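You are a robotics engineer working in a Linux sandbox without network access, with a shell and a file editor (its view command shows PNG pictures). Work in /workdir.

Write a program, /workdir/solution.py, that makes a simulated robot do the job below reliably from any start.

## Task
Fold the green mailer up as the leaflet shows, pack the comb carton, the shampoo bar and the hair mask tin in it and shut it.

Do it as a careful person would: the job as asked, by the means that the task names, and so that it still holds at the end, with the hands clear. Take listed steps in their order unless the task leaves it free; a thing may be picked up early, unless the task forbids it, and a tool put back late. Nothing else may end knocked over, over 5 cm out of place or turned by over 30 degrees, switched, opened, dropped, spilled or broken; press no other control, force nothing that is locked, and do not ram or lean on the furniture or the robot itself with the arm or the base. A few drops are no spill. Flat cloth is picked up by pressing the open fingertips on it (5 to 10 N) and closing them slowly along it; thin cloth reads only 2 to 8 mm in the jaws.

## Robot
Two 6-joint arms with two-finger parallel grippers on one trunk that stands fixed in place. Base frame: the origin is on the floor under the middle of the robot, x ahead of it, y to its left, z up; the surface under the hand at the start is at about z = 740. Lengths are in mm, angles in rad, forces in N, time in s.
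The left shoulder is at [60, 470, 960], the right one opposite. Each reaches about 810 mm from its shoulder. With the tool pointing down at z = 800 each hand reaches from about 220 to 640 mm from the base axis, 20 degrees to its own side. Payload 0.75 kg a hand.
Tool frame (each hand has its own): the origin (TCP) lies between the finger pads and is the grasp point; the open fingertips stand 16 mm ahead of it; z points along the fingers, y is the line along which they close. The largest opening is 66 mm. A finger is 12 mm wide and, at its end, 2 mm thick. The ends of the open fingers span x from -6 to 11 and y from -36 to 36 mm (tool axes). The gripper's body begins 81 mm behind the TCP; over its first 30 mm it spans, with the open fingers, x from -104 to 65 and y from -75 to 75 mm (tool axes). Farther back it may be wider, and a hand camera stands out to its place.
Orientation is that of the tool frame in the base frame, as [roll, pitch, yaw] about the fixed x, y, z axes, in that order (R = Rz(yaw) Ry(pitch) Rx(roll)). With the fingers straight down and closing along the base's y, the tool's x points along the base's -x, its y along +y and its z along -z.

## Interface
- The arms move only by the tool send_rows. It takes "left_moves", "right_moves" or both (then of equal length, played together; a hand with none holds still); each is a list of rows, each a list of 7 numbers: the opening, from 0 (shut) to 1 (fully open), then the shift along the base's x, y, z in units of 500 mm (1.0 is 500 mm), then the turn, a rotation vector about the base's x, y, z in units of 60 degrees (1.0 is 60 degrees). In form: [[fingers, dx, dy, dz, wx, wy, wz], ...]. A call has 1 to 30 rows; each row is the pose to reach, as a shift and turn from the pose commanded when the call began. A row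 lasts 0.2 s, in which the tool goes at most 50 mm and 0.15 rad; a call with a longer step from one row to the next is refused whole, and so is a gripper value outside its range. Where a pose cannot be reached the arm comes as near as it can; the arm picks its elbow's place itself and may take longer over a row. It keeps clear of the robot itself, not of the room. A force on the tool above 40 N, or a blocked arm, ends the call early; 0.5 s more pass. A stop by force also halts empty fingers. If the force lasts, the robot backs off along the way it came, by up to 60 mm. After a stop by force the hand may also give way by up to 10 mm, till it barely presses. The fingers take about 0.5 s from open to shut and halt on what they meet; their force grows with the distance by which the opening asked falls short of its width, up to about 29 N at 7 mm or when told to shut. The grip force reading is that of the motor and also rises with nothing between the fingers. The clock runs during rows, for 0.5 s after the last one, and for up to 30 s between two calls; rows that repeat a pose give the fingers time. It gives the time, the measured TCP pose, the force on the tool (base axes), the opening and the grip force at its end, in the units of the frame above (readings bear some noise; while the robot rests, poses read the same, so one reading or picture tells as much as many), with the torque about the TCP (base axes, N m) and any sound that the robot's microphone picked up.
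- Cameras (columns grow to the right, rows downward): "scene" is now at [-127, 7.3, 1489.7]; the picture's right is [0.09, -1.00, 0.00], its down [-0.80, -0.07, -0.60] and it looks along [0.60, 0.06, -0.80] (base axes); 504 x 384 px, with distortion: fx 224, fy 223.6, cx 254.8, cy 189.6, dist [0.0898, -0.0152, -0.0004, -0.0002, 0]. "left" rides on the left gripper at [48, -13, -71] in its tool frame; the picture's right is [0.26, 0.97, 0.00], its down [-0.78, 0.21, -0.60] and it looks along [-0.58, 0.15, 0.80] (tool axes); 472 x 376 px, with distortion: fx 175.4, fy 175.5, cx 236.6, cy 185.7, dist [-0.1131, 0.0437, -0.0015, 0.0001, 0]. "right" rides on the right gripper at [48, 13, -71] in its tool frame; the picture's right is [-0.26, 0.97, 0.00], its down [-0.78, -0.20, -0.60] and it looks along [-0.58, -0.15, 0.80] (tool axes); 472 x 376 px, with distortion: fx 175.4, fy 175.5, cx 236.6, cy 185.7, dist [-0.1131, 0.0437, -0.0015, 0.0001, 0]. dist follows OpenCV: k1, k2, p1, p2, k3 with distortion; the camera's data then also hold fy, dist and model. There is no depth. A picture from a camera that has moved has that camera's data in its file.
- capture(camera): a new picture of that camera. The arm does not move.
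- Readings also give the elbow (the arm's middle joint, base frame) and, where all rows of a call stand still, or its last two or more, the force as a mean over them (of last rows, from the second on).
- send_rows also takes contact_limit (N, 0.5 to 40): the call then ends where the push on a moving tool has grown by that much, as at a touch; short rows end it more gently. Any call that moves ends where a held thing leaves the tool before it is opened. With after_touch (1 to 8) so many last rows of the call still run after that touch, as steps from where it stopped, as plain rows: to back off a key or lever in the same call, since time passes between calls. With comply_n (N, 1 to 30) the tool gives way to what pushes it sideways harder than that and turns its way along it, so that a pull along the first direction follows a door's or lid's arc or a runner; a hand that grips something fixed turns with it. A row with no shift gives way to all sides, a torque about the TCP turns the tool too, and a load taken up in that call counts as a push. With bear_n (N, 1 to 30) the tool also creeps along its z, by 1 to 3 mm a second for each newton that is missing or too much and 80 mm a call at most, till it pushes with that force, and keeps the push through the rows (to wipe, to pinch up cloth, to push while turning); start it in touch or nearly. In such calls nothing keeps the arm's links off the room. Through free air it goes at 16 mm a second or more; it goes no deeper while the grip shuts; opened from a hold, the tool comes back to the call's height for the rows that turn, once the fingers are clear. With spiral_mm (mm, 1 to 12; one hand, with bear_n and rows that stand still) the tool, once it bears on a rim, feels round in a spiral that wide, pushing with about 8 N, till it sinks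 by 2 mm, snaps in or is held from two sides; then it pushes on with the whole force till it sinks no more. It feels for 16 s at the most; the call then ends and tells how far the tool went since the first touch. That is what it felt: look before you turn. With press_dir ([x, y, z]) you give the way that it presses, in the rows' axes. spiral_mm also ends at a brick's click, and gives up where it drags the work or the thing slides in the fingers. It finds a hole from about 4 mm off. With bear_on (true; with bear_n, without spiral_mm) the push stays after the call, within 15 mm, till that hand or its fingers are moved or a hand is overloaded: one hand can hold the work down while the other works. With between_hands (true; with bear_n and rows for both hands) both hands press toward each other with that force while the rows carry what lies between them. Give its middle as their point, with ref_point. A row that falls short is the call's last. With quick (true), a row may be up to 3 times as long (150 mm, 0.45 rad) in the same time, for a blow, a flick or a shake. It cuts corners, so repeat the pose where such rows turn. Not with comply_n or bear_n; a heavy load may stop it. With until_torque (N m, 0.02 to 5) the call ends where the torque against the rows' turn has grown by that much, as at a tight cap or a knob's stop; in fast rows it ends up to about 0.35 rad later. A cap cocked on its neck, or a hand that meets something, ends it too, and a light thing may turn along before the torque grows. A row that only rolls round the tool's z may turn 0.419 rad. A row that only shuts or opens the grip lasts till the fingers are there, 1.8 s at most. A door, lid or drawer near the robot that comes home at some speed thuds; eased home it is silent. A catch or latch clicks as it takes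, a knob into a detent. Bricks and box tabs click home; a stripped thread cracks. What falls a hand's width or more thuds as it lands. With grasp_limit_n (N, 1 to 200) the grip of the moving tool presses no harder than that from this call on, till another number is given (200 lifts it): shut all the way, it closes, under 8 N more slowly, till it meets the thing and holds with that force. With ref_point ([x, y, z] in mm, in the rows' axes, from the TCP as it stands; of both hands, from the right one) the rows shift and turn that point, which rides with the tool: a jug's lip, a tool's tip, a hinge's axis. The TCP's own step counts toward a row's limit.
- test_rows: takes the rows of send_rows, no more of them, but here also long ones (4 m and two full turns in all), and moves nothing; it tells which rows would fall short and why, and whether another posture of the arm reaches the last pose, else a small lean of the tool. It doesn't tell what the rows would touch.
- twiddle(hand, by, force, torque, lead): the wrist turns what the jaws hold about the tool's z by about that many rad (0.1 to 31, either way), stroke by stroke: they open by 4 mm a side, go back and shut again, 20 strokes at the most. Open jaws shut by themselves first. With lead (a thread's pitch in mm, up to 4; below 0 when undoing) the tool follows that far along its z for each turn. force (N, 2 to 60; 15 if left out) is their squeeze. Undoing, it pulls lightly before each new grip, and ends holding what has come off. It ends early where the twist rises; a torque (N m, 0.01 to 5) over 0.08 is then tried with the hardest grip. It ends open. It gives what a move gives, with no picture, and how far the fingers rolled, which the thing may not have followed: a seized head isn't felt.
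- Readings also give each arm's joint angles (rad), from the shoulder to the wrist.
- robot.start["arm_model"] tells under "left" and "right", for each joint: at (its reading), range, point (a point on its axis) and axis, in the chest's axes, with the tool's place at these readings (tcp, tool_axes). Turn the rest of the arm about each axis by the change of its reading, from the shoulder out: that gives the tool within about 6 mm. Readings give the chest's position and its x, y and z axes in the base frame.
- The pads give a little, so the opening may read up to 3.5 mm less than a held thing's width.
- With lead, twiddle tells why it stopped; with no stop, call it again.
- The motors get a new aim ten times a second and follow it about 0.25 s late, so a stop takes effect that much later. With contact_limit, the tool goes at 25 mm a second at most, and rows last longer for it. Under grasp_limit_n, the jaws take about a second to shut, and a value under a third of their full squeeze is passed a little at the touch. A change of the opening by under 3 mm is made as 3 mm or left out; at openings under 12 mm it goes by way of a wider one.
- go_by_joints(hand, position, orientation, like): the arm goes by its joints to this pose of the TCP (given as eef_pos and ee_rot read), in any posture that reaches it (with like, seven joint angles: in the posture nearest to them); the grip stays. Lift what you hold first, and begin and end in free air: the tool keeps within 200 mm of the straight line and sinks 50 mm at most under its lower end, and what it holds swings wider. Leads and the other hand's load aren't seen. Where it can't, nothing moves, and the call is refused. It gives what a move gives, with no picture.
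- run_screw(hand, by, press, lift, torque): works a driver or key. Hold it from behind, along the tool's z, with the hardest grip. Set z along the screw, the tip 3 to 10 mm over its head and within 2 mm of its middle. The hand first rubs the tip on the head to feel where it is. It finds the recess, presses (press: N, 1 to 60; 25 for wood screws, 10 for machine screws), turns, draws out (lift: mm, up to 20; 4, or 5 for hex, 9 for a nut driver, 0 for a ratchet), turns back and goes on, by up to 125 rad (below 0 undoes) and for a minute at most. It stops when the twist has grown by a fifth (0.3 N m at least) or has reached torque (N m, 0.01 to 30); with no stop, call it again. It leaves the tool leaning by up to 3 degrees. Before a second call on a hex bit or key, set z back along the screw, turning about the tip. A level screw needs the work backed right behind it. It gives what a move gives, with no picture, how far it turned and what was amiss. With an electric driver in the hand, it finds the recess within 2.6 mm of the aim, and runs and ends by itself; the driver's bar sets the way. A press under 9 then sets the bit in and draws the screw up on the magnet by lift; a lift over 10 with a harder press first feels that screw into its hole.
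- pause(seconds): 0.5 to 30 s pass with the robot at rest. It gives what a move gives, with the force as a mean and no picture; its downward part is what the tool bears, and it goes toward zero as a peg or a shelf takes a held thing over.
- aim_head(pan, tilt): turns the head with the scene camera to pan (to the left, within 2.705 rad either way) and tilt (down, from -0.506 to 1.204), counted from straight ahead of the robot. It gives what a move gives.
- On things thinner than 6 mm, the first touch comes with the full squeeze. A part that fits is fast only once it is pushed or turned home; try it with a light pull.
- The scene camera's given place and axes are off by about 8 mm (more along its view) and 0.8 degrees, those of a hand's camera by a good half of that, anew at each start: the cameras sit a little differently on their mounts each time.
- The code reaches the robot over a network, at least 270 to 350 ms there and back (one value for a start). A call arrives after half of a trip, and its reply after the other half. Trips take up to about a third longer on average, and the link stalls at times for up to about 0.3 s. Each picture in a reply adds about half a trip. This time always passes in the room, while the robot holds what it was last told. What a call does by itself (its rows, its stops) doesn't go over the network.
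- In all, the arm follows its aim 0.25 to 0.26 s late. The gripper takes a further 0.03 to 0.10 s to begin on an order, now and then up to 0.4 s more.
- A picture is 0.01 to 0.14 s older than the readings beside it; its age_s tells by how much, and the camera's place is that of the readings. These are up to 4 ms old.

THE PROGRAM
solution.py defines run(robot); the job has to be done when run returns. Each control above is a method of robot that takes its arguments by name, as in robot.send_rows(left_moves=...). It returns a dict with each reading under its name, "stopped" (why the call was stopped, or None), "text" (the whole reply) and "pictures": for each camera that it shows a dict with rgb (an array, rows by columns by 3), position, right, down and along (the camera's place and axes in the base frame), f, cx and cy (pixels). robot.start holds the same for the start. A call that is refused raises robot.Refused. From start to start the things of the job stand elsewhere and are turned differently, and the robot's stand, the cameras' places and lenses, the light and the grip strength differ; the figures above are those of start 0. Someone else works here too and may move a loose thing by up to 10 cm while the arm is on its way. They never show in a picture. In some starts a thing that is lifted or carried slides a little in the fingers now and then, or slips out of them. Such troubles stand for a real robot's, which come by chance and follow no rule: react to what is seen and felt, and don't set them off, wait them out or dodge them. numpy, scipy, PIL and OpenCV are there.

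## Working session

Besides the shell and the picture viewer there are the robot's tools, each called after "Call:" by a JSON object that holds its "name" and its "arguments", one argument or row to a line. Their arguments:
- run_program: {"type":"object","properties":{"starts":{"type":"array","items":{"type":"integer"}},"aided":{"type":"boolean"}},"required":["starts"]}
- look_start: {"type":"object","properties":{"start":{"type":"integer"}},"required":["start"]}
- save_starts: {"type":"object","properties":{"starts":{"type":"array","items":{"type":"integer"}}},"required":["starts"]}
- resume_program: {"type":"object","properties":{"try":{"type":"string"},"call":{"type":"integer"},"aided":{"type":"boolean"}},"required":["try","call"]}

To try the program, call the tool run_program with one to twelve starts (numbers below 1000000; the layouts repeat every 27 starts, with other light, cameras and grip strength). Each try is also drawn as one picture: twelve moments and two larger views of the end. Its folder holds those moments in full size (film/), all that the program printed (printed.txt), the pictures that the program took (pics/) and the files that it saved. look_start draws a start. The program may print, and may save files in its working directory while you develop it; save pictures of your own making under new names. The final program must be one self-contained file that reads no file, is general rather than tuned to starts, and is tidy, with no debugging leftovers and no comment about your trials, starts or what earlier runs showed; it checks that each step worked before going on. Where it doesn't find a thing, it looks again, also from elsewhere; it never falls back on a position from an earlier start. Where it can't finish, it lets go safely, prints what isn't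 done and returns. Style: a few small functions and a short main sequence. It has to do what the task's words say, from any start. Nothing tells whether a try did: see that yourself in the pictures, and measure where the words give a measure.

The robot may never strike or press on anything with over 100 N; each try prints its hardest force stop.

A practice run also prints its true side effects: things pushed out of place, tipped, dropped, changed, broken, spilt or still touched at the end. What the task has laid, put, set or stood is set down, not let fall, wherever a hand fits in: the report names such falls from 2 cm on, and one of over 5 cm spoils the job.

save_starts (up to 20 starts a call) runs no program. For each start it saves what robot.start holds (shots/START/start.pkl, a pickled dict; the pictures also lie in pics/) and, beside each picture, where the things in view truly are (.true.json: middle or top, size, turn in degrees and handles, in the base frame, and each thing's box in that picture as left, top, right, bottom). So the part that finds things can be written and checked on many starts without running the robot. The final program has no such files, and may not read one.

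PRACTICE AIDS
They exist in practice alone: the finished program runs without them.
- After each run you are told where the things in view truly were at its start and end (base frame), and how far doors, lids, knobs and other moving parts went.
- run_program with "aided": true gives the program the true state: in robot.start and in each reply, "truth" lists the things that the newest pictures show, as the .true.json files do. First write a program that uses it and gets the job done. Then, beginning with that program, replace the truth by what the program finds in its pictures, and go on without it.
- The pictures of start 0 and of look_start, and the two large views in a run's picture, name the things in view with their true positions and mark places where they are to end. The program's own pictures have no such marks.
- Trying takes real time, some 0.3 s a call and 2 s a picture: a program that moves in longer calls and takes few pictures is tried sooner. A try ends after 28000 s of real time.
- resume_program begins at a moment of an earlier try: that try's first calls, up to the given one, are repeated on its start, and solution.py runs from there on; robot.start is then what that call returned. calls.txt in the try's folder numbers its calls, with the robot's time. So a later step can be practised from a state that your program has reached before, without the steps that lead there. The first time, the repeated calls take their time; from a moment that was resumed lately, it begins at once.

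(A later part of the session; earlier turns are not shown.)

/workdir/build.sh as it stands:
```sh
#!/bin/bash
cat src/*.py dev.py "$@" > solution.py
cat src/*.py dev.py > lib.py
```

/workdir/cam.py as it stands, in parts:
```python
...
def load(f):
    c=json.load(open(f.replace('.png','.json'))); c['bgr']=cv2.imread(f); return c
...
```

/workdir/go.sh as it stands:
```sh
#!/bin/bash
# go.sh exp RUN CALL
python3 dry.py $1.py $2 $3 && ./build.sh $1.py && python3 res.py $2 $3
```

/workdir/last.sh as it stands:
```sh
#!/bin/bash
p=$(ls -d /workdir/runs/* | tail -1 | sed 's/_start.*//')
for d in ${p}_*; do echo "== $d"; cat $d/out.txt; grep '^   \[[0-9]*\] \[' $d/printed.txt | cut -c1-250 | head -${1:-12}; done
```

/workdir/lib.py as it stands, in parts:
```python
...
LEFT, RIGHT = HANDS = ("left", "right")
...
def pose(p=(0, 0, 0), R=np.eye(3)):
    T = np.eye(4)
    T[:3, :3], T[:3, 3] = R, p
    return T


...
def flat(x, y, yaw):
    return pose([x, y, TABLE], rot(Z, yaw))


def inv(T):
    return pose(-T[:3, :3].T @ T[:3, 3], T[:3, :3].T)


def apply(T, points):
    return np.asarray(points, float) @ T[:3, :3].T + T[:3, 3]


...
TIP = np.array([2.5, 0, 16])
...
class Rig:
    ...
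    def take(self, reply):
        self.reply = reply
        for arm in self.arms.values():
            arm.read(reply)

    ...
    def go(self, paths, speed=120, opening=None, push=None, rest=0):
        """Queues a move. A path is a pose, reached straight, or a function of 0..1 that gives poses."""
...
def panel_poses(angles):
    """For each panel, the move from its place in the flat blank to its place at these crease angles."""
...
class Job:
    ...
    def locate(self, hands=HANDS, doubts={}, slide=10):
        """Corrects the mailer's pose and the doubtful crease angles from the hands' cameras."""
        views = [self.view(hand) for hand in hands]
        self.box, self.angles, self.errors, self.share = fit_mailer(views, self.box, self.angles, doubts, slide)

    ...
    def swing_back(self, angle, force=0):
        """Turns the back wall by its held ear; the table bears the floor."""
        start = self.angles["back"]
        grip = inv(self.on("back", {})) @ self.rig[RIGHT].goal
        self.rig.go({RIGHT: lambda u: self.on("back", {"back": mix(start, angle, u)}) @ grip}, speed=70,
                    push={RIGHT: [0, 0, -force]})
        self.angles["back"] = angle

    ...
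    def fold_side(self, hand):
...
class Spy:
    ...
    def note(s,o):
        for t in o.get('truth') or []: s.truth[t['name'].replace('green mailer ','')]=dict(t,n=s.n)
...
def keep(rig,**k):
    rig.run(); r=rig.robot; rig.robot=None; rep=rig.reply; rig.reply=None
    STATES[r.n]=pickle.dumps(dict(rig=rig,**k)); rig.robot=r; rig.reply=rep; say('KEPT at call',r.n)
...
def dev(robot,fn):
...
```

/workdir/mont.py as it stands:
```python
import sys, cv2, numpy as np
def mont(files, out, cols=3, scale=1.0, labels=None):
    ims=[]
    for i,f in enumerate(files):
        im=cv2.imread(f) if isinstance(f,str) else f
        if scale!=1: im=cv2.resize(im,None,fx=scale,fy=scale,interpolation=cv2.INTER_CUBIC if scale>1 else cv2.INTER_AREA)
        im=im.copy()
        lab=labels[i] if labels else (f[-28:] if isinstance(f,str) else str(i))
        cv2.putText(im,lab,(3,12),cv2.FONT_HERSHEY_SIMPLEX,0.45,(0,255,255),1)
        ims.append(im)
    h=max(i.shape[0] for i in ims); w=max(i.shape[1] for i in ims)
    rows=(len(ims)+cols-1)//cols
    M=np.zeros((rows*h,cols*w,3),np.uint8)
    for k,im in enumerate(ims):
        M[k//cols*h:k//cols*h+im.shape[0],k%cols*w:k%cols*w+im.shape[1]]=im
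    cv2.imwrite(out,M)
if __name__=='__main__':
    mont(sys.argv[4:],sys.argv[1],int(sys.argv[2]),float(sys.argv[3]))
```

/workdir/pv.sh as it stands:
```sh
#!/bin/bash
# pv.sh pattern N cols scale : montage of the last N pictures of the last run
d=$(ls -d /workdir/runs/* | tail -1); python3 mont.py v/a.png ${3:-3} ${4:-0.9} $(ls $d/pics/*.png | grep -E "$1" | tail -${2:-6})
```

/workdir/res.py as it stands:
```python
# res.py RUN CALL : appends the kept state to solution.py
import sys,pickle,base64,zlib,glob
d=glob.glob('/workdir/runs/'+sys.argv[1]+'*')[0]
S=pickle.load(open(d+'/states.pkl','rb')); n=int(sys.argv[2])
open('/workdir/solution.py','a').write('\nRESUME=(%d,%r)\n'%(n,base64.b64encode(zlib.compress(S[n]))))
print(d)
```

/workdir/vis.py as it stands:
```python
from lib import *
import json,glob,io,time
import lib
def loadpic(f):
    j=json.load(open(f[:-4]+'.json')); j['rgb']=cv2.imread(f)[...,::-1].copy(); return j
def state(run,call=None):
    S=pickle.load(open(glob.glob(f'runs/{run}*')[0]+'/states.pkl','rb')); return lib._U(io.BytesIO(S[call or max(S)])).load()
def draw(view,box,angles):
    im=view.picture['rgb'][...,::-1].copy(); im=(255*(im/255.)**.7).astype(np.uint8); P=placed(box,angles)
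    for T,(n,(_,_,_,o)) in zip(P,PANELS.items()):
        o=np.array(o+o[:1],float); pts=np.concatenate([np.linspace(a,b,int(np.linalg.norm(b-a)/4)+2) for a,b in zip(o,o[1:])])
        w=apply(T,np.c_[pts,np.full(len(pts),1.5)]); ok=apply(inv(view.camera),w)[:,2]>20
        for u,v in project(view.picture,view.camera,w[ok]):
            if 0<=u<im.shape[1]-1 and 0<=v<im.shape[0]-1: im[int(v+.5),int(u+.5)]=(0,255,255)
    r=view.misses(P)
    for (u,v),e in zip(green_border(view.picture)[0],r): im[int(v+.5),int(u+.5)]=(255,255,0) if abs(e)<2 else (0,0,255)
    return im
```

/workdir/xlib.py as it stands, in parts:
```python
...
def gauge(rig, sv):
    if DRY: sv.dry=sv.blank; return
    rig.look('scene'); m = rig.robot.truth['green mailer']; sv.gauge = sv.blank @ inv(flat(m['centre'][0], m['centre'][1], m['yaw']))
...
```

Call:
{"name": "resume_program", "arguments": {
  "try": "runs/038_start9",
  "call": 79,
  "aided": true
}}

```text
start 9: the program ran to its end; ended at 257 s after 47 calls; force stops 1, the hardest at 40 N; side effects: order box right back ear is still touched; order box left inner is still touched; picture: runs/042_start9/film.png
truly, at the start (base frame, mm): green mailer middle [345.0, -78.0, 741.0], turned -98.0 degrees; comb carton middle [568.0, 249.0, 748.0], turned 157.0 degrees; green mailer inside top [349.0, -79.0, 743.0], turned -98.0 degrees; shampoo bar middle [431.0, 246.0, 750.0], turned 174.0 degrees; hair mask tin middle [485.0, 117.0, 749.0], turned -18.0 degrees; green mailer left inner wall middle [374.0, 126.0, 741.0], turned to 0.0 degrees (shut 90.0, open 0.0); green mailer front wall middle [252.0, -65.0, 741.0], turned to 0.0 degrees (shut 90.0, open 0.0); green mailer back wall middle [439.0, -91.0,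 741.0], turned to -0.0 degrees (shut 90.0, open 0.0); green mailer right outer wall middle [327.0, -206.0, 741.0], turned to -0.0 degrees (shut 90.0, open 0.0); green mailer left wall top middle [368.0, 88.0, 741.0], turned to 0.0 degrees (shut 90.0, open 0.0); green mailer right front ear middle [237.0, -180.0, 741.0], turned to -0.0 degrees (shut 90.0, open 0.0); green mailer right back ear middle [421.0, -206.0, 741.0], turned to 0.0 degrees (shut 90.0, open 0.0); green mailer right wall top middle [322.0, -244.0, 741.0], turned to 0.0 degrees (shut 90.0, open 0.0); green mailer left outer wall middle [363.0, 50.0, 741.0], turned to -0.0 degrees (shut 90.0, open 0.0); green mailer left front ear middle [269.0, 50.0, 741.0], turned to -0.0 degrees (shut 90.0, open 0.0); green mailer left back ear middle [453.0, 24.0, 741.0], turned to 0.0 degrees (shut 90.0, open 0.0)
truly, at the end (base frame, mm): green mailer middle [380.0, -62.0, 751.0], turned -116.0 degrees; comb carton middle [568.0, 249.0, 748.0], turned 157.0 degrees; green mailer inside top [384.0, -64.0, 752.0], turned -116.0 degrees; shampoo bar middle [431.0, 246.0, 750.0], turned 174.0 degrees; green mailer left wall top middle [433.0, 48.0, 828.0], turned to 11.5 degrees (shut 90.0, open 0.0); green mailer right back ear middle [369.0, -158.0, 775.0], turned to 93.7 degrees (shut 90.0, open 0.0); green mailer left inner wall middle [436.0, 54.0, 865.0], turned to 2.7 degrees (shut 90.0, open 0.0); green mailer left outer wall middle [427.0, 34.0, 792.0], turned to 60.4 degrees (shut 90.0, open 0.0); green mailer right outer wall middle [324.0, -178.0, 742.0], turned to 5.3 degrees (shut 90.0, open 0.0); green mailer left back ear middle [446.0, 1.0, 792.0], turned to 90.7 degrees (shut 90.0, open 0.0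); green mailer left front ear middle [387.0, 31.0, 795.0], turned to 88.7 degrees (shut 90.0, open 0.0); green mailer right wall top middle [307.0, -213.0, 742.0], turned to 0.7 degrees (shut 90.0, open 0.0); green mailer right front ear middle [266.0, -137.0, 773.0], turned to -20.9 degrees (shut 90.0, open 0.0); green mailer left lid wing middle [471.0, 0.0, 889.0], turned to 1.5 degrees (shut 90.0, open 0.0); green mailer back wall middle [431.0, -91.0, 786.0], turned to 91.7 degrees (shut 90.0, open 0.0); green mailer front wall middle [324.0, -39.0, 786.0], turned to 87.0 degrees (shut 90.0, open 0.0)
truly, parts that move: green mailer left inner wall turns from 90 (shut) to 0 (open) degrees: 0 at the start, -4.5 to 12.2 on the way, 2.7 at the end; green mailer front wall turns from 90 (shut) to 0 (open) degrees: 0 at the start, 0 to 87 on the way, 87 at the end; green mailer back wall turns from 90 (shut) to 0 (open) degrees: -0 at the start, -0 to 92.3 on the way, 91.7 at the end; green mailer right outer wall turns from 90 (shut) to 0 (open) degrees: -0 at the start, -0 to 5.3 on the way, 5.3 at the end; green mailer left wall top turns from 90 (shut) to 0 (open) degrees: 0 at the start, 0 to 27.2 on the way, 11.5 at the end; green mailer right front ear turns from 90 (shut) to 0 (open) degrees: -0 at the start, -20.9 to -0 on the way, -20.9 at the end; green mailer right back ear turns from 90 (shut) to 0 (open) degrees: 0 at the start, 0 to 93.9 on the way, 93.7 at the end; green mailer right wall top turns from 90 (shut) to 0 (open) degrees: 0 at the start, 0 to 0.7 on the way, 0.7 at the end
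```

```bash
cd /workdir && ./last.sh
```

```text
== /workdir/runs/042_start9
[80 173s] relaxed box[390, -60, 742] -148 t0 | F84 B46 rfe-20 lbe1 rbe89 | r [89 37 35] e[-1  0  2] F[10 10 -4] g2
[81 176s] carried box[387, -59, 741] -119 t0 | F84 B46 rfe-20 lbe1 rbe89 | r [90 37 35] e[0 0 2] F[-11 -10   6] g2
KEPT at call 81
   [84] moved [-2.6  1.7 -0.7] sd[0.7 0.7 0.2] fit0.71 err[-1.6  1.2 -0.4] lfe -5~4(-20) F 85~0(85)
[86 185s] pinched box[388, -59, 742] -119 t0 | B47 lfe-4 rfe-20 rbe89 | l [-127  -65   55] e[0 1 3] F[-12  15   5] g2 | r [91 37 34] e[-1  1  2] F[5 4 1] g2
[88 188s] ear 45 box[388, -59, 741] -119 t0 | F85 B47 lfe44 rfe-20 rbe89 | l [-116  -37   57] e[0 0 3] F[-13  17   5] g2 | r [92 37 35] e[-1  1  2] F[4 3 0] g2
[90 192s] ear 100 box[388, -59, 741] -119 t0 | F85 B47 lfe99 rfe-20 lbe1 rbe89 | l [-84 -27  58] e[-1  0  3] F[-15  20   4] g2 | r [92 37 35] e[0 1 2] F[ 3  2 -1] g2
[92 195s] ear 140 box[388, -59, 741] -119 t0 | F85 B47 lfe138 rfe-20 rbe89 | l [-63 -38  57] e[-1  2  3] F[ 15 -21  -2] g2 | r [92 37 35] e[0 1 2] F[2 1 0] g2
[94 199s] ear 165 box[389, -59, 742] -119 t0 | F82 B47 lfe158 rfe-20 rbe88 | l [-57 -51  57] e[-3  3  3] F[ 14 -19  -4] g2 | r [92 37 35] e[0 1 2] F[ 0  1 -1] g2
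[96 205s] done box[388, -59, 742] -119 t0 | F84 B47 lfe88 rfe-20 rbe88 | l [-94 -26 100] e[-1  0  0] F[-1  2 -7] g14 | r [92 37 35] e[0 1 2] F[2 1 0] g2
KEPT at call 96
[99 216s] up box[389, -59, 741] -119 t0 | F84 B92 lfe88 rfe-20 rbe87 lw1 | l [-191  -21  129] e[-1  0  0] F[ 7 -3  0] g0 | r [93 20  8] e[ 1 -1 -1] F[ 3  5 19] g2
   [101] moved [-0.5  0.9 -0.8] sd[0.7 0.7 0.2] fit0.56 err[-1.2  0.3 -0.2]
KEPT at call 101
[104 223s] ear 25 box[389, -60, 742] -119 t0 | B92 lfe88 rfe-20 lbe27 rbe87 lw1 | l [-136   48   36] e[-4  1 -1] F[ 20 -10  -9] g0 | r [93 20  8] e[ 1 -1 -1] F[ 0 -1 11] g2
[106 226s] ear 60 box[389, -60, 742] -119 t0 | B92 lfe88 rfe-20 lbe57 rbe87 lw1 | l [-120   27   37] e[-3  1 -1] F[ 16 -10  -8] g0 | r [93 20  8] e[ 1 -1 -1] F[ 0  0 11] g2
[108 229s] ear 100 box[389, -60, 741] -119 t0 | B92 lfe88 rfe-20 lbe85 rbe87 lw1 | l [-103   20   40] e[-14   4   1] F[-9 21  5] g0 | r [93 20  8] e[ 1 -1 -1] F[ 0  0 11] g2
[110 231s] ear 130 box[389, -60, 741] -119 t0 | F84 B92 lfe99 rfe-20 lbe123 rbe88 lw1 | l [-71  23  40] e[-4  1 -1] F[-10  17   4] g0 | r [94 20  8] e[ 1 -1 -1] F[ 0 -2 12] g2
[112 234s] ear 165 box[389, -60, 741] -119 t0 | F85 B92 lfe88 rfe-20 lbe166 rbe88 lw1 | l [-50  41  39] e[ 0 -1 -3] F[-9 16  6] g0 | r [94 20  8] e[ 1 -1 -1] F[ 0  1 12] g2
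   [114] moved [ 2.9  0.8 -0.6] sd[1.2 1.3 0.3] fit0.96 err[ 0.   0.1 -0.8] lbe 87~11(100) B 92~1(92)
KEPT at call 114
[117 245s] lifted box[389, -61, 748] -120 t4 | F84 B92 rfe-20 rbe87 RO3 | l [-259  -16    4] e[-1 -1 -1] F[-17   7   6] g0 | r [92 20  9] e[ 2 -1 -1] F[ 5 11  3] g2
[119 248s] under box[389, -61, 741] -120 t0 | F84 B92 rfe-20 rbe87 LO10 LT7 LI7 | l [-232  -14   28] e[-6  1  1] F[22 -6 -9] g0 | r [92 20  8] e[ 2 -2 -1] F[ -7 -10  20] g2
[121 250s] outer 42 box[389, -61, 741] -120 t0 | B92 lfe71 rfe-20 rbe87 LO27 LT27 LI12 lw1 | l [-184  -14   74] e[-6  1  1] F[23 -9 -6] g0 | r [91 20  8] e[ 2 -2 -1] F[-1  1 15] g2
[123 253s] outer 68 box[389, -61, 741] -120 t0 | B92 lfe83 rfe-20 lbe90 rbe87 LO65 LT5 LI-2 lw1 | l [-129  -11   62] e[-10   4   4] F[-17  19   9] g0 | r [91 20  8] e[ 2 -1 -1] F[-1  0 14] g2
[125 255s] outer 92 box[389, -63, 750] -120 t5 | B92 lfe86 rfe-20 lbe90 rbe88 LO66 LT4 LI-4 RO5 lw1 | l [-116   -6   56] e[-22   8   1] F[-10  22   7] g0 | r [93 21  8] e[ 3 -1 -1] F[-3 -1 17] g2
ig'].reply=robot.start; fn(**k)
                                                                                                                       ~~^^^^^
  File "solution.py", line 998, in main
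    j.fold_back_ear(); keep(rig,j=j); j.fold_side(LEFT); keep(rig,j=j)
                                      ~~~~~~~~~~~^^^^^^
  File "solution.py", line 906, in fold_side
    self.note("up", hand)
    ~~~~~~~~~^^^^^^^^^^^^
  File "solution.py", line 976, in _note
    tell(self.rig,label,cams,self.box)
    ~~~~^^^^^^^^^^^^^^^^^^^^^^^^^^^^^^
  File "solution.py", line 944, in tell
    rig.run(); r=rig.robot; n0=r.n
    ~~~~~~~^^
  File "solution.py", line 287, in run
    raise Failed(self.reply["stopped"] or "short")
<run_path>.Failed: stopped in row 5 (left hand): the force on the tool passed its limit at 40 N (the readings are from after the stop); the commanded pose is now the measured one

   [126] ['stops so far: 1, the hardest at 40 N', 'stopped in row 5 (left hand): the force on the tool passed its limit at 40 N (the readings are from after the stop); the commanded pose is now the measured one']
```

```bash
cd /workdir && cat > e25.py <<'E'
def main(rig,j):
    j.angles['back']=88; j.swing_back(80,18); j.note('eased'); j.locate(HANDS,{'back':4}); keep(rig,j=j)
    j.fold_side(LEFT); keep(rig,j=j)
def run(robot): dev(robot,main)
E
./go.sh e25 042 114 | grep -v "{'r.plat'"
```

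```text
    0s eased {'r.cam-lid': 5, 'r.cam-right wing': 4} 
    4s lifted {'l.far': -620, 'l.low': 23} 
    6s under {'l.far': -613, 'l.low': 23} 
    8s outer 68 {'l.rail-left inner': 6} 
rows time 15.4
/workdir/runs/042_start9
```

Call:
{"name": "resume_program", "arguments": {
  "try": "runs/042_start9",
  "call": 114,
  "aided": true
}}

```text
start 9: the program ran to its end; ended at 276 s after 31 calls; force stops 0; side effects: order box right back ear is still touched; order box left side is still touched; order box left inner is still touched; order box left dust is still touched; picture: runs/043_start9/film.png
truly, at the start (base frame, mm): green mailer middle [345.0, -78.0, 741.0], turned -98.0 degrees; comb carton middle [568.0, 249.0, 748.0], turned 157.0 degrees; green mailer inside top [349.0, -79.0, 743.0], turned -98.0 degrees; shampoo bar middle [431.0, 246.0, 750.0], turned 174.0 degrees; hair mask tin middle [485.0, 117.0, 749.0], turned -18.0 degrees; green mailer left inner wall middle [374.0, 126.0, 741.0], turned to 0.0 degrees (shut 90.0, open 0.0); green mailer front wall middle [252.0, -65.0, 741.0], turned to 0.0 degrees (shut 90.0, open 0.0); green mailer back wall middle [439.0, -91.0, 741.0], turned to -0.0 degrees (shut 90.0, open 0.0); green mailer right outer wall middle [327.0, -206.0, 741.0], turned to -0.0 degrees (shut 90.0, open 0.0); green mailer left wall top middle [368.0, 88.0, 741.0], turned to 0.0 degrees (shut 90.0, open 0.0); green mailer right front ear middle [237.0, -180.0, 741.0], turned to -0.0 degrees (shut 90.0, open 0.0); green mailer right back ear middle [421.0, -206.0, 741.0], turned to 0.0 degrees (shut 90.0, open 0.0); green mailer right wall top middle [322.0, -244.0, 741.0], turned to 0.0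 degrees (shut 90.0, open 0.0); green mailer left outer wall middle [363.0, 50.0, 741.0], turned to -0.0 degrees (shut 90.0, open 0.0); green mailer left front ear middle [269.0, 50.0, 741.0], turned to -0.0 degrees (shut 90.0, open 0.0); green mailer left back ear middle [453.0, 24.0, 741.0], turned to 0.0 degrees (shut 90.0, open 0.0)
truly, at the end (base frame, mm): green mailer middle [372.0, -67.0, 741.0], turned -112.0 degrees; comb carton middle [568.0, 249.0, 748.0], turned 157.0 degrees; green mailer inside top [375.0, -68.0, 743.0], turned -112.0 degrees; shampoo bar middle [431.0, 246.0, 750.0], turned 174.0 degrees; hair mask tin middle [637.0, 0.0, 749.0], turned -3.0 degrees; green mailer left back ear middle [435.0, 5.0, 775.0], turned to 89.6 degrees (shut 90.0, open 0.0); green mailer right back ear middle [369.0, -160.0, 775.0], turned to 95.6 degrees (shut 90.0, open 0.0); green mailer left inner wall middle [404.0, 14.0, 780.0], turned to 112.3 degrees (shut 90.0, open 0.0); green mailer left outer wall middle [406.0, 20.0, 777.0], turned to 90.0 degrees (shut 90.0, open 0.0); green mailer left wall top middle [405.0, 17.0, 814.0], turned to 67.7 degrees (shut 90.0, open 0.0); green mailer right outer wall middle [324.0, -186.0, 742.0], turned to 0.1 degrees (shut 90.0, open 0.0); green mailer left lid wing middle [434.0, -24.0, 871.0], turned to 137.5 degrees (shut 90.0, open 0.0); green mailer right wall top middle [310.0, -223.0, 742.0], turned to 0.6 degrees (shut 90.0, open 0.0); green mailer right front ear middle [264.0, -147.0, 775.0], turned to -20.9 degrees (shut 90.0, open 0.0); green mailer back wall middle [426.0, -88.0, 777.0], turned to 90.6 degrees (shut 90.0, open 0.0); green mailer front wall middle [315.0, -44.0, 777.0], turned to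 86.2 degrees (shut 90.0, open 0.0)
truly, parts that move: green mailer left inner wall turns from 90 (shut) to 0 (open) degrees: 0 at the start, -1.5 to 112.4 on the way, 112.3 at the end; green mailer front wall turns from 90 (shut) to 0 (open) degrees: 0 at the start, 0 to 86.7 on the way, 86.2 at the end; green mailer back wall turns from 90 (shut) to 0 (open) degrees: -0 at the start, -0 to 92.3 on the way, 90.6 at the end; green mailer right outer wall turns from 90 (shut) to 0 (open) degrees: -0 at the start, -0 to 8.2 on the way, 0.1 at the end; green mailer left wall top turns from 90 (shut) to 0 (open) degrees: 0 at the start, 0 to 98.9 on the way, 67.7 at the end; green mailer right front ear turns from 90 (shut) to 0 (open) degrees: -0 at the start, -24.8 to -0 on the way, -20.9 at the end; green mailer right back ear turns from 90 (shut) to 0 (open) degrees: 0 at the start, 0 to 105.2 on the way, 95.6 at the end; green mailer right wall top turns from 90 (shut) to 0 (open) degrees: 0 at the start, 0 to 0.6 on the way, 0.6 at the end
```

```bash
cd /workdir && ./last.sh
```

```text
== /workdir/runs/043_start9
[115 240s] eased box[389, -61, 742] -119 t0 | B86 lfe70 rfe-20 lbe90 rbe87 lw1 | l [-145  -21   98] e[ 0 -1 -1] F[ 0 -1 -2] g0 | r [91 21 12] e[ 2 -2 -2] F[-1 -1  5] g2
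   [117] moved [-0.7  0.3  0.2] sd[0.6 0.6 0.2] fit0.74 err[-0.7  0.4 -0.6] B 86~0(86)
KEPT at call 117
[120 247s] lifted box[389, -62, 747] -120 t4 | F84 B87 rfe-20 rbe85 RO3 | l [-258  -15    4] e[0 0 0] F[-21   8   7] g0 | r [95 20 11] e[ 3 -2 -3] F[ 6 13  3] g2
[122 250s] under box[389, -65, 741] -120 t0 | F84 B92 rfe-20 rbe87 LO9 LT7 LI6 | l [-231  -14   27] e[-6  1  0] F[23 -7 -9] g0 | r [96 20  8] e[ 5 -3 -7] F[-7 -9 16] g2
[124 253s] outer 42 box[389, -65, 741] -120 t0 | B92 lfe71 rfe-20 rbe87 LO24 LT29 LI12 | l [-183  -15   73] e[-5  0 -1] F[21 -8 -6] g0 | r [95 20  8] e[ 5 -2 -7] F[1 6 9] g2
[126 255s] outer 68 box[389, -65, 741] -120 t0 | B92 lfe82 rfe-20 lbe90 rbe88 LO61 LT9 LI1 lw1 | l [-129  -14   60] e[-9  1  2] F[-14  16   8] g0 | r [96 20  8] e[ 5 -2 -7] F[ 1  4 10] g2
[128 257s] outer 92 box[388, -67, 746] -120 t3 | B92 lfe83 rfe-20 lbe90 rbe89 LO62 LT10 LI-1 RO3 lw1 | l [-120   -6   57] e[-26   9   2] F[-10  23   6] g0 | r [97 21  8] e[ 7 -2 -7] F[-2  1 12] g2
[130 259s] up box[382, -63, 757] -116 t9 | B92 lfe88 rfe-24 lbe90 rbe90 LO62 LT9 RO8 lw1 | l [-123  -16   81] e[-25  -1 -37] F[ 20  -3 -22] g0 | r [96 21  8] e[ 5 -2 -6] F[-3 -2 12] g5
[133 264s] over box[368, -74, 741] -109 t0 | B89 lfe93 rfe-21 lbe94 rbe101 LO90 LT20 LI-1 lid-6 lw141 | l [-75   4  85] e[-22   9   7] F[-12  29   9] g0 | r [99 25  8] e[ 8  2 -6] F[ 0 -5 10] g2
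[135 266s] opened box[365, -79, 741] -107 t0 | F86 B90 lfe99 rfe-21 lbe103 rbe105 LO90 LT23 LI2 lw152 | l [-100    0   84] e[-14   5   6] F[ 22 -18   1] g64 | r [101  26   8] e[11  4 -6] F[ 0 -4 13] g2
[137 268s] down 58 box[368, -79, 741] -109 t0 | F86 B90 lfe102 rfe-21 lbe108 rbe104 LO90 LT92 LI6 lw148 | l [-93   7  78] e[-17  12  20] F[-7 20 12] g63 | r [102  27   8] e[11  4 -7] F[-3 -6 15] g2
[139 270s] down 42 box[367, -77, 741] -108 t0 | F86 B90 lfe93 rfe-21 lbe95 rbe102 LO90 LT98 LI45 lw149 | l [-77   6  68] e[-3 11 26] F[ 6 -3 19] g51 | r [101  26   8] e[11  4 -7] F[-1 -5 13] g2
[141 272s] down 29 box[368, -74, 741] -109 t0 | B90 lfe91 rfe-21 lbe92 rbe100 LO89 LT98 LI62 lw145 | l [-71  -5  36] e[8 0 7] F[ 2 -9  9] g35 | r [99 24  7] e[ 9  2 -7] F[-2 -5  9] g2
[145 274s] shut box[372, -67, 741] -112 t0 | F86 B90 lfe89 rfe-20 lbe89 rbe95 LO90 LT67 LI112 lw137 | l [-79  -1  38] e[10  4 16] F[ 11 -21   1] g10 | r [97 20  8] e[ 6 -2 -7] F[-2 -3  7] g2
KEPT at call 145
```

```bash
cd /workdir && python3 - <<'E'
import pickle
L=pickle.load(open('runs/043_start9/log.pkl','rb'))
for n,name,k,o in L[-8:]:
    if name=='send_rows': print(n,[l for l in o['text'].split('\n')][-6:], [x for x in o if 'sound' in x or 'heard' in x])
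E
./pv.sh 'left|right|scene' 9 3 0.9
```

```text
138 ['right_elbow: [179.0, -283.9, 1171.0]', "left joints allow a turn about the tool's z of: [0.175, -5.76]", "right joints allow a turn about the tool's z of: [4.363, -1.745]", 'chest position: [-0.5, 0.1, 960.1]', 'chest axes: [[1.0, 0.0, 0.0004], [0.0, 1.0, 0.0], [-0.0004, 0.0, 1.0]]', 'head pan, tilt: [0.087, 0.993]'] []
140 ['right_elbow: [177.8, -282.8, 1170.9]', "left joints allow a turn about the tool's z of: [0.175, -5.76]", "right joints allow a turn about the tool's z of: [4.363, -1.745]", 'chest position: [-0.3, -0.0, 960.1]', 'chest axes: [[1.0, 0.0, 0.0002], [0.0, 1.0, 0.0001], [-0.0002, -0.0001, 1.0]]', 'head pan, tilt: [0.087, 0.993]'] []
142 ['right_elbow: [176.8, -281.9, 1171.0]', "left joints allow a turn about the tool's z of: [0.175, -5.76]", "right joints allow a turn about the tool's z of: [4.363, -1.745]", 'chest position: [-0.2, 0.1, 960.1]', 'chest axes: [[1.0, 0.0, 0.0002], [0.0, 1.0, 0.0001], [-0.0002, -0.0001, 1.0]]', 'head pan, tilt: [0.087, 0.993]'] []
```

View /workdir/v/a.png

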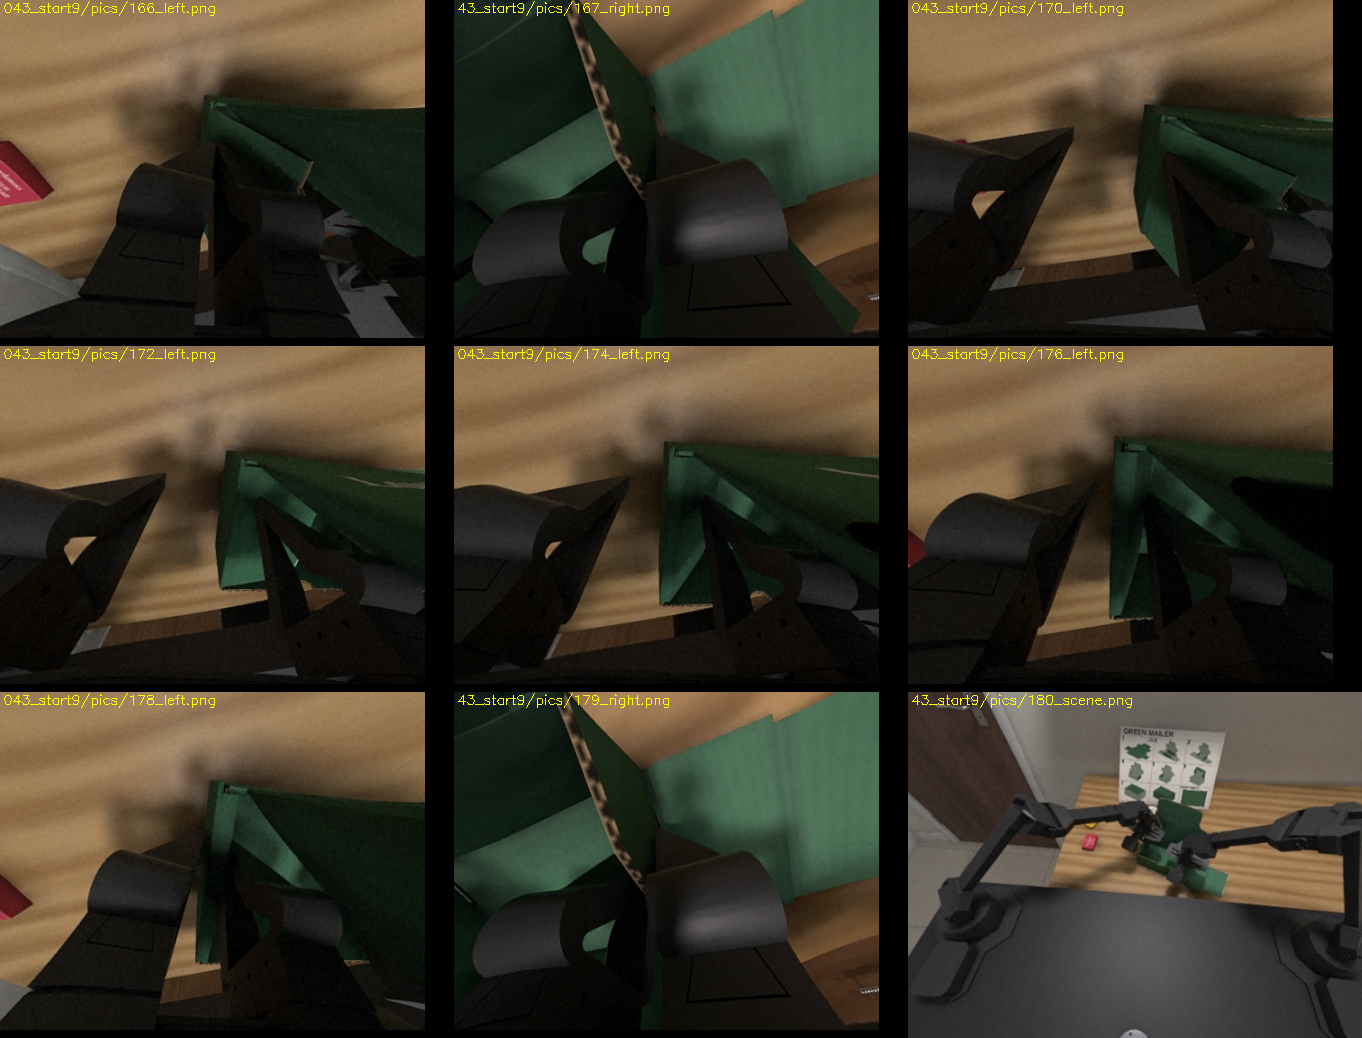

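```bash
cd /workdir && python3 - <<'E'
import pickle
L=pickle.load(open('runs/043_start9/log.pkl','rb'))
for n,name,k,o in L:
    if name=='send_rows' and n==142: print(o['text']); print(list(o))
E
grep -il "click\|sound" runs/043_start9/*.txt; tail -12 runs/043_start9/calls.txt | cut -c1-200
cat > e26.py <<'E'
def main(rig,j):
    j.locate(HANDS,{'back':4})
    rig.go({},opening={LEFT:40},rest=4); j.note('open',LEFT,RIGHT)
    rig.go({LEFT:pose([0,0,-10])@rig[LEFT].tool}); j.note('lower',LEFT)
    rig.go({},opening={LEFT:0},rest=8); j.note('shut',LEFT,RIGHT)
    rig.go({},opening={LEFT:40},rest=4); j.note('open',LEFT,RIGHT)
def run(robot): dev(robot,main)
E
./go.sh e26 043 145 | grep -v "{'r.plat'"
```

```text
t: 274.4
left_eef_pos: [423.0, 8.8, 793.6]
left_ee_rot: [-3.124, -0.171, -0.588]
left_wrist_force: [10.8, -20.9, 0.8]
left_mean force: [11.27, -22.25, 1.25]
left_ft_torque: [0.19, 0.18, 0.41]
left_finger_gap: 9.9
left_finger_force: 32.9
left_joint angles: [0.929, 0.918, 0.0, 1.009, -0.086, 1.059, -2.763]
left_elbow: [224.0, 250.1, 1095.1]
right_eef_pos: [349.3, -134.4, 764.5]
right_ee_rot: [-3.12, -0.354, -0.449]
right_wrist_force: [-2.5, -3.0, 7.0]
right_mean force: [-2.33, -2.09, 7.51]
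right_ft_torque: [0.01, -0.15, 0.06]
right_finger_gap: 1.9
right_finger_force: 33.2
right_joint angles: [1.014, 0.613, 0.0, 1.778, -0.524, 0.759, -1.297]
right_elbow: [176.8, -281.9, 1171.0]
left joints allow a turn about the tool's z of: [0.175, -5.76]
right joints allow a turn about the tool's z of: [4.363, -1.745]
chest position: [-0.2, 0.1, 960.1]
chest axes: [[1.0, 0.0, 0.0002], [0.0, 1.0, 0.0001], [-0.0002, -0.0001, 1.0]]
head pan, tilt: [0.087, 0.993]
['stopped', 'text', 't', 'left_eef_pos', 'left_ee_rot', 'left_wrist_force', 'left_mean force', 'left_ft_torque', 'left_finger_gap', 'left_finger_force', 'left_joint angles', 'left_elbow', 'right_eef_pos', 'right_ee_rot', 'right_wrist_force', 'right_mean force', 'right_ft_torque', 'right_finger_gap', 'right_finger_force', 'right_joint angles', 'right_elbow', "left joints allow a turn about the tool's z of", "right joints allow a turn about the tool's z of", 'chest position', 'chest axes', 'head pan, tilt', 'truth', 'pictures']
134 266.2 s send_rows
135 266.6 s capture
136 268.2 s send_rows
137 268.6 s capture
138 270.0 s send_rows
139 270.3 s capture
140 271.8 s send_rows
141 272.2 s capture
142 274.4 s send_rows
143 274.8 s capture
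144 275.2 s capture
145 275.8 s capture
rows time 4.0
/workdir/runs/043_start9
```

Call:
{"name": "resume_program", "arguments": {
  "try": "runs/043_start9",
  "call": 145,
  "aided": true
}}

```text
start 9: the program ran to its end; ended at 288 s after 13 calls; force stops 0; side effects: order box right back ear is still touched; order box left inner is still touched; order box left dust is still touched; picture: runs/044_start9/film.png
truly, at the start (base frame, mm): green mailer middle [345.0, -78.0, 741.0], turned -98.0 degrees; comb carton middle [568.0, 249.0, 748.0], turned 157.0 degrees; green mailer inside top [349.0, -79.0, 743.0], turned -98.0 degrees; shampoo bar middle [431.0, 246.0, 750.0], turned 174.0 degrees; hair mask tin middle [485.0, 117.0, 749.0], turned -18.0 degrees; green mailer left inner wall middle [374.0, 126.0, 741.0], turned to 0.0 degrees (shut 90.0, open 0.0); green mailer front wall middle [252.0, -65.0, 741.0], turned to 0.0 degrees (shut 90.0, open 0.0); green mailer back wall middle [439.0, -91.0, 741.0], turned to -0.0 degrees (shut 90.0, open 0.0); green mailer right outer wall middle [327.0, -206.0, 741.0], turned to -0.0 degrees (shut 90.0, open 0.0); green mailer left wall top middle [368.0, 88.0, 741.0], turned to 0.0 degrees (shut 90.0, open 0.0); green mailer right front ear middle [237.0, -180.0, 741.0], turned to -0.0 degrees (shut 90.0, open 0.0); green mailer right back ear middle [421.0, -206.0, 741.0], turned to 0.0 degrees (shut 90.0, open 0.0); green mailer right wall top middle [322.0, -244.0, 741.0], turned to 0.0 degrees (shut 90.0, open 0.0); green mailer left outer wall middle [363.0, 50.0, 741.0], turned to -0.0 degrees (shut 90.0, open 0.0); green mailer left front ear middle [269.0, 50.0, 741.0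], turned to -0.0 degrees (shut 90.0, open 0.0); green mailer left back ear middle [453.0, 24.0, 741.0], turned to 0.0 degrees (shut 90.0, open 0.0)
truly, at the end (base frame, mm): green mailer middle [375.0, -65.0, 741.0], turned -113.0 degrees; comb carton middle [568.0, 249.0, 748.0], turned 157.0 degrees; green mailer inside top [378.0, -67.0, 743.0], turned -113.0 degrees; shampoo bar middle [431.0, 246.0, 750.0], turned 174.0 degrees; hair mask tin middle [637.0, 0.0, 749.0], turned -3.0 degrees; green mailer left back ear middle [440.0, 5.0, 775.0], turned to 89.5 degrees (shut 90.0, open 0.0); green mailer left outer wall middle [412.0, 21.0, 777.0], turned to 88.6 degrees (shut 90.0, open 0.0); green mailer right back ear middle [369.0, -159.0, 775.0], turned to 94.1 degrees (shut 90.0, open 0.0); green mailer left inner wall middle [405.0, 4.0, 783.0], turned to 90.6 degrees (shut 90.0, open 0.0); green mailer left wall top middle [411.0, 19.0, 814.0], turned to 68.5 degrees (shut 90.0, open 0.0); green mailer right outer wall middle [323.0, -184.0, 742.0], turned to 0.1 degrees (shut 90.0, open 0.0); green mailer right wall top middle [308.0, -219.0, 742.0], turned to 0.6 degrees (shut 90.0, open 0.0); green mailer left lid wing middle [440.0, -27.0, 870.0], turned to 144.4 degrees (shut 90.0, open 0.0); green mailer right front ear middle [264.0, -142.0, 775.0], turned to -20.9 degrees (shut 90.0, open 0.0); green mailer back wall middle [429.0, -89.0, 777.0], turned to 90.6 degrees (shut 90.0, open 0.0); green mailer front wall middle [318.0, -41.0, 777.0], turned to 85.8 degrees (shut 90.0, open 0.0)
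truly, parts that move: green mailer left inner wall turns from 90 (shut) to 0 (open) degrees: 0 at the start, -1.5 to 112.4 on the way, 90.6 at the end; green mailer front wall turns from 90 (shut) to 0 (open) degrees: 0 at the start, 0 to 92.3 on the way, 85.8 at the end; green mailer back wall turns from 90 (shut) to 0 (open) degrees: -0 at the start, -0 to 92.3 on the way, 90.6 at the end; green mailer right outer wall turns from 90 (shut) to 0 (open) degrees: -0 at the start, -0 to 8.2 on the way, 0.1 at the end; green mailer left wall top turns from 90 (shut) to 0 (open) degrees: 0 at the start, 0 to 98.9 on the way, 68.5 at the end; green mailer right front ear turns from 90 (shut) to 0 (open) degrees: -0 at the start, -24.8 to -0 on the way, -20.9 at the end; green mailer right back ear turns from 90 (shut) to 0 (open) degrees: 0 at the start, 0 to 105.2 on the way, 94.1 at the end; green mailer right wall top turns from 90 (shut) to 0 (open) degrees: 0 at the start, 0 to 0.6 on the way, 0.6 at the end
```

```bash
cd /workdir && ./last.sh
```

```text
== /workdir/runs/044_start9
   [147] moved [ 12.6 -12.3   7.7] sd[0.7 0.9 0.3] fit0.32 err[-0.8  0.6  0.1] B 89~1(91)
[150 279s] open box[372, -66, 741] -112 t0 | F86 B90 rfe-20 lbe89 rbe95 LO89 LT71 LI94 lw143 | l [-95  24  36] e[ 5  4 13] F[ 1 -1  4] g40 | r [87 21  7] e[ 6 -4 -7] F[-2 -2  7] g2
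[152 281s] lower box[374, -66, 741] -113 t0 | F86 B90 rfe-20 lbe89 rbe94 LO88 LT71 LI90 lw144 | l [-93  27  36] e[ 2  3 10] F[ 2 -2 -3] g40 | r [87 21  7] e[ 6 -3 -7] F[-1 -1  8] g2
[155 284s] shut box[375, -65, 741] -113 t0 | F85 B90 rfe-20 lbe89 rbe94 LO90 LT68 LI111 lw135 | l [-91  27  37] e[ 3  2 11] F[-9 12  1] g9 | r [87 20  7] e[ 5 -4 -7] F[-2  0  7] g2
[158 287s] open box[375, -65, 741] -113 t0 | F85 B90 rfe-20 lbe89 rbe94 LO88 LT68 LI90 lw144 | l [-92  27  36] e[ 3  3 11] F[-8 10  2] g40 | r [87 20  7] e[ 5 -4 -7] F[-2  0  7] g2
```

```bash
cd /workdir && cat > an5.py <<'E'
from vis import *
import sys
def toolrel(run,call,hand=RIGHT):
    k=state(run,call); j=k['j']; rig=k['rig']
    for n,name,kw,o in pickle.load(open(glob.glob(f'runs/{run}*')[0]+'/log.pkl','rb')):
        if name=='send_rows': rig.take(o); last=n
        T={t['name']:t for t in o.get('truth') or []}
        m=T.get('green mailer'); b=T.get('green mailer back wall')
        if m and b:
            B=j.gauge@flat(m['centre'][0],m['centre'][1],m['yaw']); t=inv(B)@rig[hand].tool
            g=inv(panel_poses({'back':b['now']})['back'])@t
            print(n,'B%.1f t%.1f'%(b['now'],m['tilt']),'pitch %.1f'%np.degrees(np.arctan2(t[1,2],-t[2,2])),'in wall: tip',apply(g,TIP),'lean %.1f'%np.degrees(np.arctan2(-g[1,2],-g[2,2])), 'goalpitch %.1f'%0)
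toolrel(sys.argv[1],int(sys.argv[2]))
E
python3 an5.py 042 81; python3 an5.py 043 117
```

```text
80 B46.9 t0.0 pitch -15.9 in wall: tip [90.1 69.2 39.3] lean 62.8 goalpitch 0.0
81 B46.8 t0.0 pitch -16.1 in wall: tip [89.9 69.2 39.1] lean 62.9 goalpitch 0.0
82 B46.9 t0.0 pitch -15.9 in wall: tip [90.  68.5 39.7] lean 62.8 goalpitch 0.0
83 B46.9 t0.0 pitch -15.9 in wall: tip [90.  68.5 39.7] lean 62.8 goalpitch 0.0
84 B46.9 t0.0 pitch -15.9 in wall: tip [90.  68.5 39.7] lean 62.8 goalpitch 0.0
85 B47.0 t0.0 pitch -15.9 in wall: tip [89.9 69.  39.1] lean 62.9 goalpitch 0.0
86 B47.0 t0.0 pitch -15.9 in wall: tip [89.9 69.  39.1] lean 62.9 goalpitch 0.0
87 B47.0 t0.0 pitch -15.9 in wall: tip [90.  69.1 39.2] lean 62.9 goalpitch 0.0
88 B47.0 t0.0 pitch -15.9 in wall: tip [90.  69.1 39.2] lean 62.9 goalpitch 0.0
89 B47.0 t0.0 pitch -15.9 in wall: tip [90.1 69.  39.3] lean 62.9 goalpitch 0.0
90 B47.0 t0.0 pitch -15.9 in wall: tip [90.1 69.  39.3] lean 62.9 goalpitch 0.0
91 B47.0 t0.0 pitch -15.8 in wall: tip [90.3 69.2 39.1] lean 62.8 goalpitch 0.0
92 B47.0 t0.0 pitch -15.8 in wall: tip [90.3 69.2 39.1] lean 62.8 goalpitch 0.0
93 B47.0 t0.0 pitch -15.9 in wall: tip [90.8 68.4 39.9] lean 62.9 goalpitch 0.0
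94 B47.0 t0.0 pitch -15.9 in wall: tip [90.8 68.4 39.9] lean 62.9 goalpitch 0.0
95 B47.0 t0.0 pitch -15.9 in wall: tip [90.3 69.  39.4] lean 62.9 goalpitch 0.0
96 B47.0 t0.0 pitch -15.9 in wall: tip [90.3 69.  39.4] lean 62.9 goalpitch 0.0
97 B47.0 t0.0 pitch -15.8 in wall: tip [90.2 69.2 39.2] lean 62.8 goalpitch 0.0
98 B47.0 t0.0 pitch -15.8 in wall: tip [90.2 69.2 39.2] lean 62.8 goalpitch 0.0
99 B92.3 t0.0 pitch 25.7 in wall: tip [92.  67.3 40. ] lean 66.6 goalpitch 0.0
100 B92.3 t0.0 pitch 25.7 in wall: tip [92.  67.3 40. ] lean 66.6 goalpitch 0.0
101 B92.3 t0.0 pitch 25.7 in wall: tip [92.  67.3 40. ] lean 66.6 goalpitch 0.0
102 B92.3 t0.0 pitch 25.9 in wall: tip [92.  67.4 39.9] lean 66.4 goalpitch 0.0
103 B92.3 t0.0 pitch 26.0 in wall: tip [91.2 67.4 40.3] lean 66.3 goalpitch 0.0
104 B92.3 t0.0 pitch 26.0 in wall: tip [91.2 67.4 40.3] lean 66.3 goalpitch 0.0
105 B92.3 t0.0 pitch 26.0 in wall: tip [91.2 67.4 40.3] lean 66.3 goalpitch 0.0
106 B92.3 t0.0 pitch 26.0 in wall: tip [91.2 67.4 40.3] lean 66.3 goalpitch 0.0
107 B92.3 t0.0 pitch 26.0 in wall: tip [91.3 67.4 40.3] lean 66.3 goalpitch 0.0
108 B92.3 t0.0 pitch 26.0 in wall: tip [91.3 67.4 40.3] lean 66.3 goalpitch 0.0
109 B92.3 t0.0 pitch 25.9 in wall: tip [91.7 67.3 40.4] lean 66.4 goalpitch 0.0
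110 B92.3 t0.0 pitch 25.9 in wall: tip [91.7 67.3 40.4] lean 66.4 goalpitch 0.0
111 B92.3 t0.0 pitch 25.9 in wall: tip [91.7 67.3 40.4] lean 66.4 goalpitch 0.0
112 B92.3 t0.0 pitch 25.9 in wall: tip [91.7 67.3 40.4] lean 66.4 goalpitch 0.0
113 B92.3 t0.0 pitch 25.9 in wall: tip [90.8 67.4 40.9] lean 66.4 goalpitch 0.0
114 B92.3 t0.0 pitch 25.9 in wall: tip [90.8 67.4 40.9] lean 66.4 goalpitch 0.0
115 B92.3 t0.0 pitch 25.9 in wall: tip [90.8 67.4 41. ] lean 66.4 goalpitch 0.0
116 B92.3 t4.0 pitch 26.0 in wall: tip [91.9 67.6 41.1] lean 66.3 goalpitch 0.0
117 B92.3 t4.0 pitch 25.9 in wall: tip [91.5 67.5 39.5] lean 66.4 goalpitch 0.0
118 B92.3 t0.0 pitch 26.0 in wall: tip [91.6 67.  39.6] lean 66.3 goalpitch 0.0
119 B92.3 t0.0 pitch 26.0 in wall: tip [91.6 67.  39.6] lean 66.3 goalpitch 0.0
120 B92.3 t0.0 pitch 26.0 in wall: tip [91.4 67.1 39.6] lean 66.3 goalpitch 0.0
121 B92.3 t0.0 pitch 26.0 in wall: tip [91.4 67.1 39.6] lean 66.3 goalpitch 0.0
122 B92.3 t0.0 pitch 26.0 in wall: tip [91.3 67.  39.5] lean 66.3 goalpitch 0.0
123 B92.3 t0.0 pitch 26.0 in wall: tip [91.3 67.  39.5] lean 66.3 goalpitch 0.0
124 B92.3 t5.0 pitch 26.0 in wall: tip [91.  67.1 40.1] lean 66.3 goalpitch 0.0
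125 B92.3 t5.0 pitch 26.0 in wall: tip [91.  67.1 40.1] lean 66.3 goalpitch 0.0
126 B91.7 t5.0 pitch 25.5 in wall: tip [88.  67.5 39.1] lean 66.2 goalpitch 0.0
115 B86.6 t0.0 pitch 18.2 in wall: tip [91.4 67.4 40.9] lean 68.4 goalpitch 0.0
116 B86.4 t0.0 pitch 18.2 in wall: tip [91.4 67.3 40.9] lean 68.2 goalpitch 0.0
117 B86.4 t0.0 pitch 18.2 in wall: tip [91.4 67.3 40.9] lean 68.2 goalpitch 0.0
118 B86.5 t0.0 pitch 17.9 in wall: tip [91.4 67.3 41. ] lean 68.6 goalpitch 0.0
119 B87.8 t4.0 pitch 18.0 in wall: tip [92.8 67.2 39.9] lean 69.8 goalpitch 0.0
120 B87.8 t4.0 pitch 18.0 in wall: tip [92.8 67.2 39.9] lean 69.8 goalpitch 0.0
121 B92.3 t0.0 pitch 17.9 in wall: tip [91.3 66.7 41.1] lean 74.4 goalpitch 0.0
122 B92.3 t0.0 pitch 17.9 in wall: tip [91.3 66.7 41.1] lean 74.4 goalpitch 0.0
123 B92.3 t0.0 pitch 17.8 in wall: tip [91.1 66.7 41. ] lean 74.5 goalpitch 0.0
124 B92.3 t0.0 pitch 17.8 in wall: tip [91.1 66.7 41. ] lean 74.5 goalpitch 0.0
125 B92.3 t0.0 pitch 17.7 in wall: tip [91.3 66.6 40.7] lean 74.6 goalpitch 0.0
126 B92.3 t0.0 pitch 17.7 in wall: tip [91.3 66.6 40.7] lean 74.6 goalpitch 0.0
127 B92.3 t3.0 pitch 17.7 in wall: tip [90.7 66.7 40.6] lean 74.6 goalpitch 0.0
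128 B92.3 t3.0 pitch 17.7 in wall: tip [90.7 66.7 40.6] lean 74.6 goalpitch 0.0
129 B92.3 t9.0 pitch 17.5 in wall: tip [91.3 67.4 39.4] lean 74.8 goalpitch 0.0
130 B92.3 t9.0 pitch 17.5 in wall: tip [91.3 67.4 39.4] lean 74.8 goalpitch 0.0
131 B89.7 t0.0 pitch 17.3 in wall: tip [81.8 65.4 38.3] lean 72.4 goalpitch 0.0
132 B89.7 t0.0 pitch 17.3 in wall: tip [81.8 65.4 38.3] lean 72.4 goalpitch 0.0
133 B89.7 t0.0 pitch 17.3 in wall: tip [81.8 65.4 38.3] lean 72.4 goalpitch 0.0
134 B90.0 t0.0 pitch 17.1 in wall: tip [80.  65.6 38.5] lean 72.9 goalpitch 0.0
135 B90.0 t0.0 pitch 17.1 in wall: tip [80.  65.6 38.5] lean 72.9 goalpitch 0.0
136 B90.0 t0.0 pitch 17.4 in wall: tip [80.5 65.4 38.3] lean 72.6 goalpitch 0.0
137 B90.1 t0.0 pitch 17.4 in wall: tip [80.5 65.5 38.3] lean 72.7 goalpitch 0.0
138 B90.3 t0.0 pitch 17.2 in wall: tip [81.1 65.4 38.9] lean 73.1 goalpitch 0.0
139 B90.6 t0.0 pitch 17.2 in wall: tip [82.1 65.6 38.5] lean 73.4 goalpitch 0.0
140 B90.6 t0.0 pitch 17.4 in wall: tip [82.4 65.4 38.7] lean 73.2 goalpitch 0.0
141 B90.6 t0.0 pitch 17.4 in wall: tip [82.4 65.4 38.7] lean 73.2 goalpitch 0.0
142 B90.6 t0.0 pitch 17.4 in wall: tip [85.8 65.4 39.3] lean 73.2 goalpitch 0.0
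143 B90.6 t0.0 pitch 17.4 in wall: tip [85.8 65.4 39.3] lean 73.2 goalpitch 0.0
144 B90.6 t0.0 pitch 17.4 in wall: tip [85.8 65.4 39.3] lean 73.2 goalpitch 0.0
145 B90.6 t0.0 pitch 17.4 in wall: tip [85.8 65.4 39.3] lean 73.2 goalpitch 0.0
```

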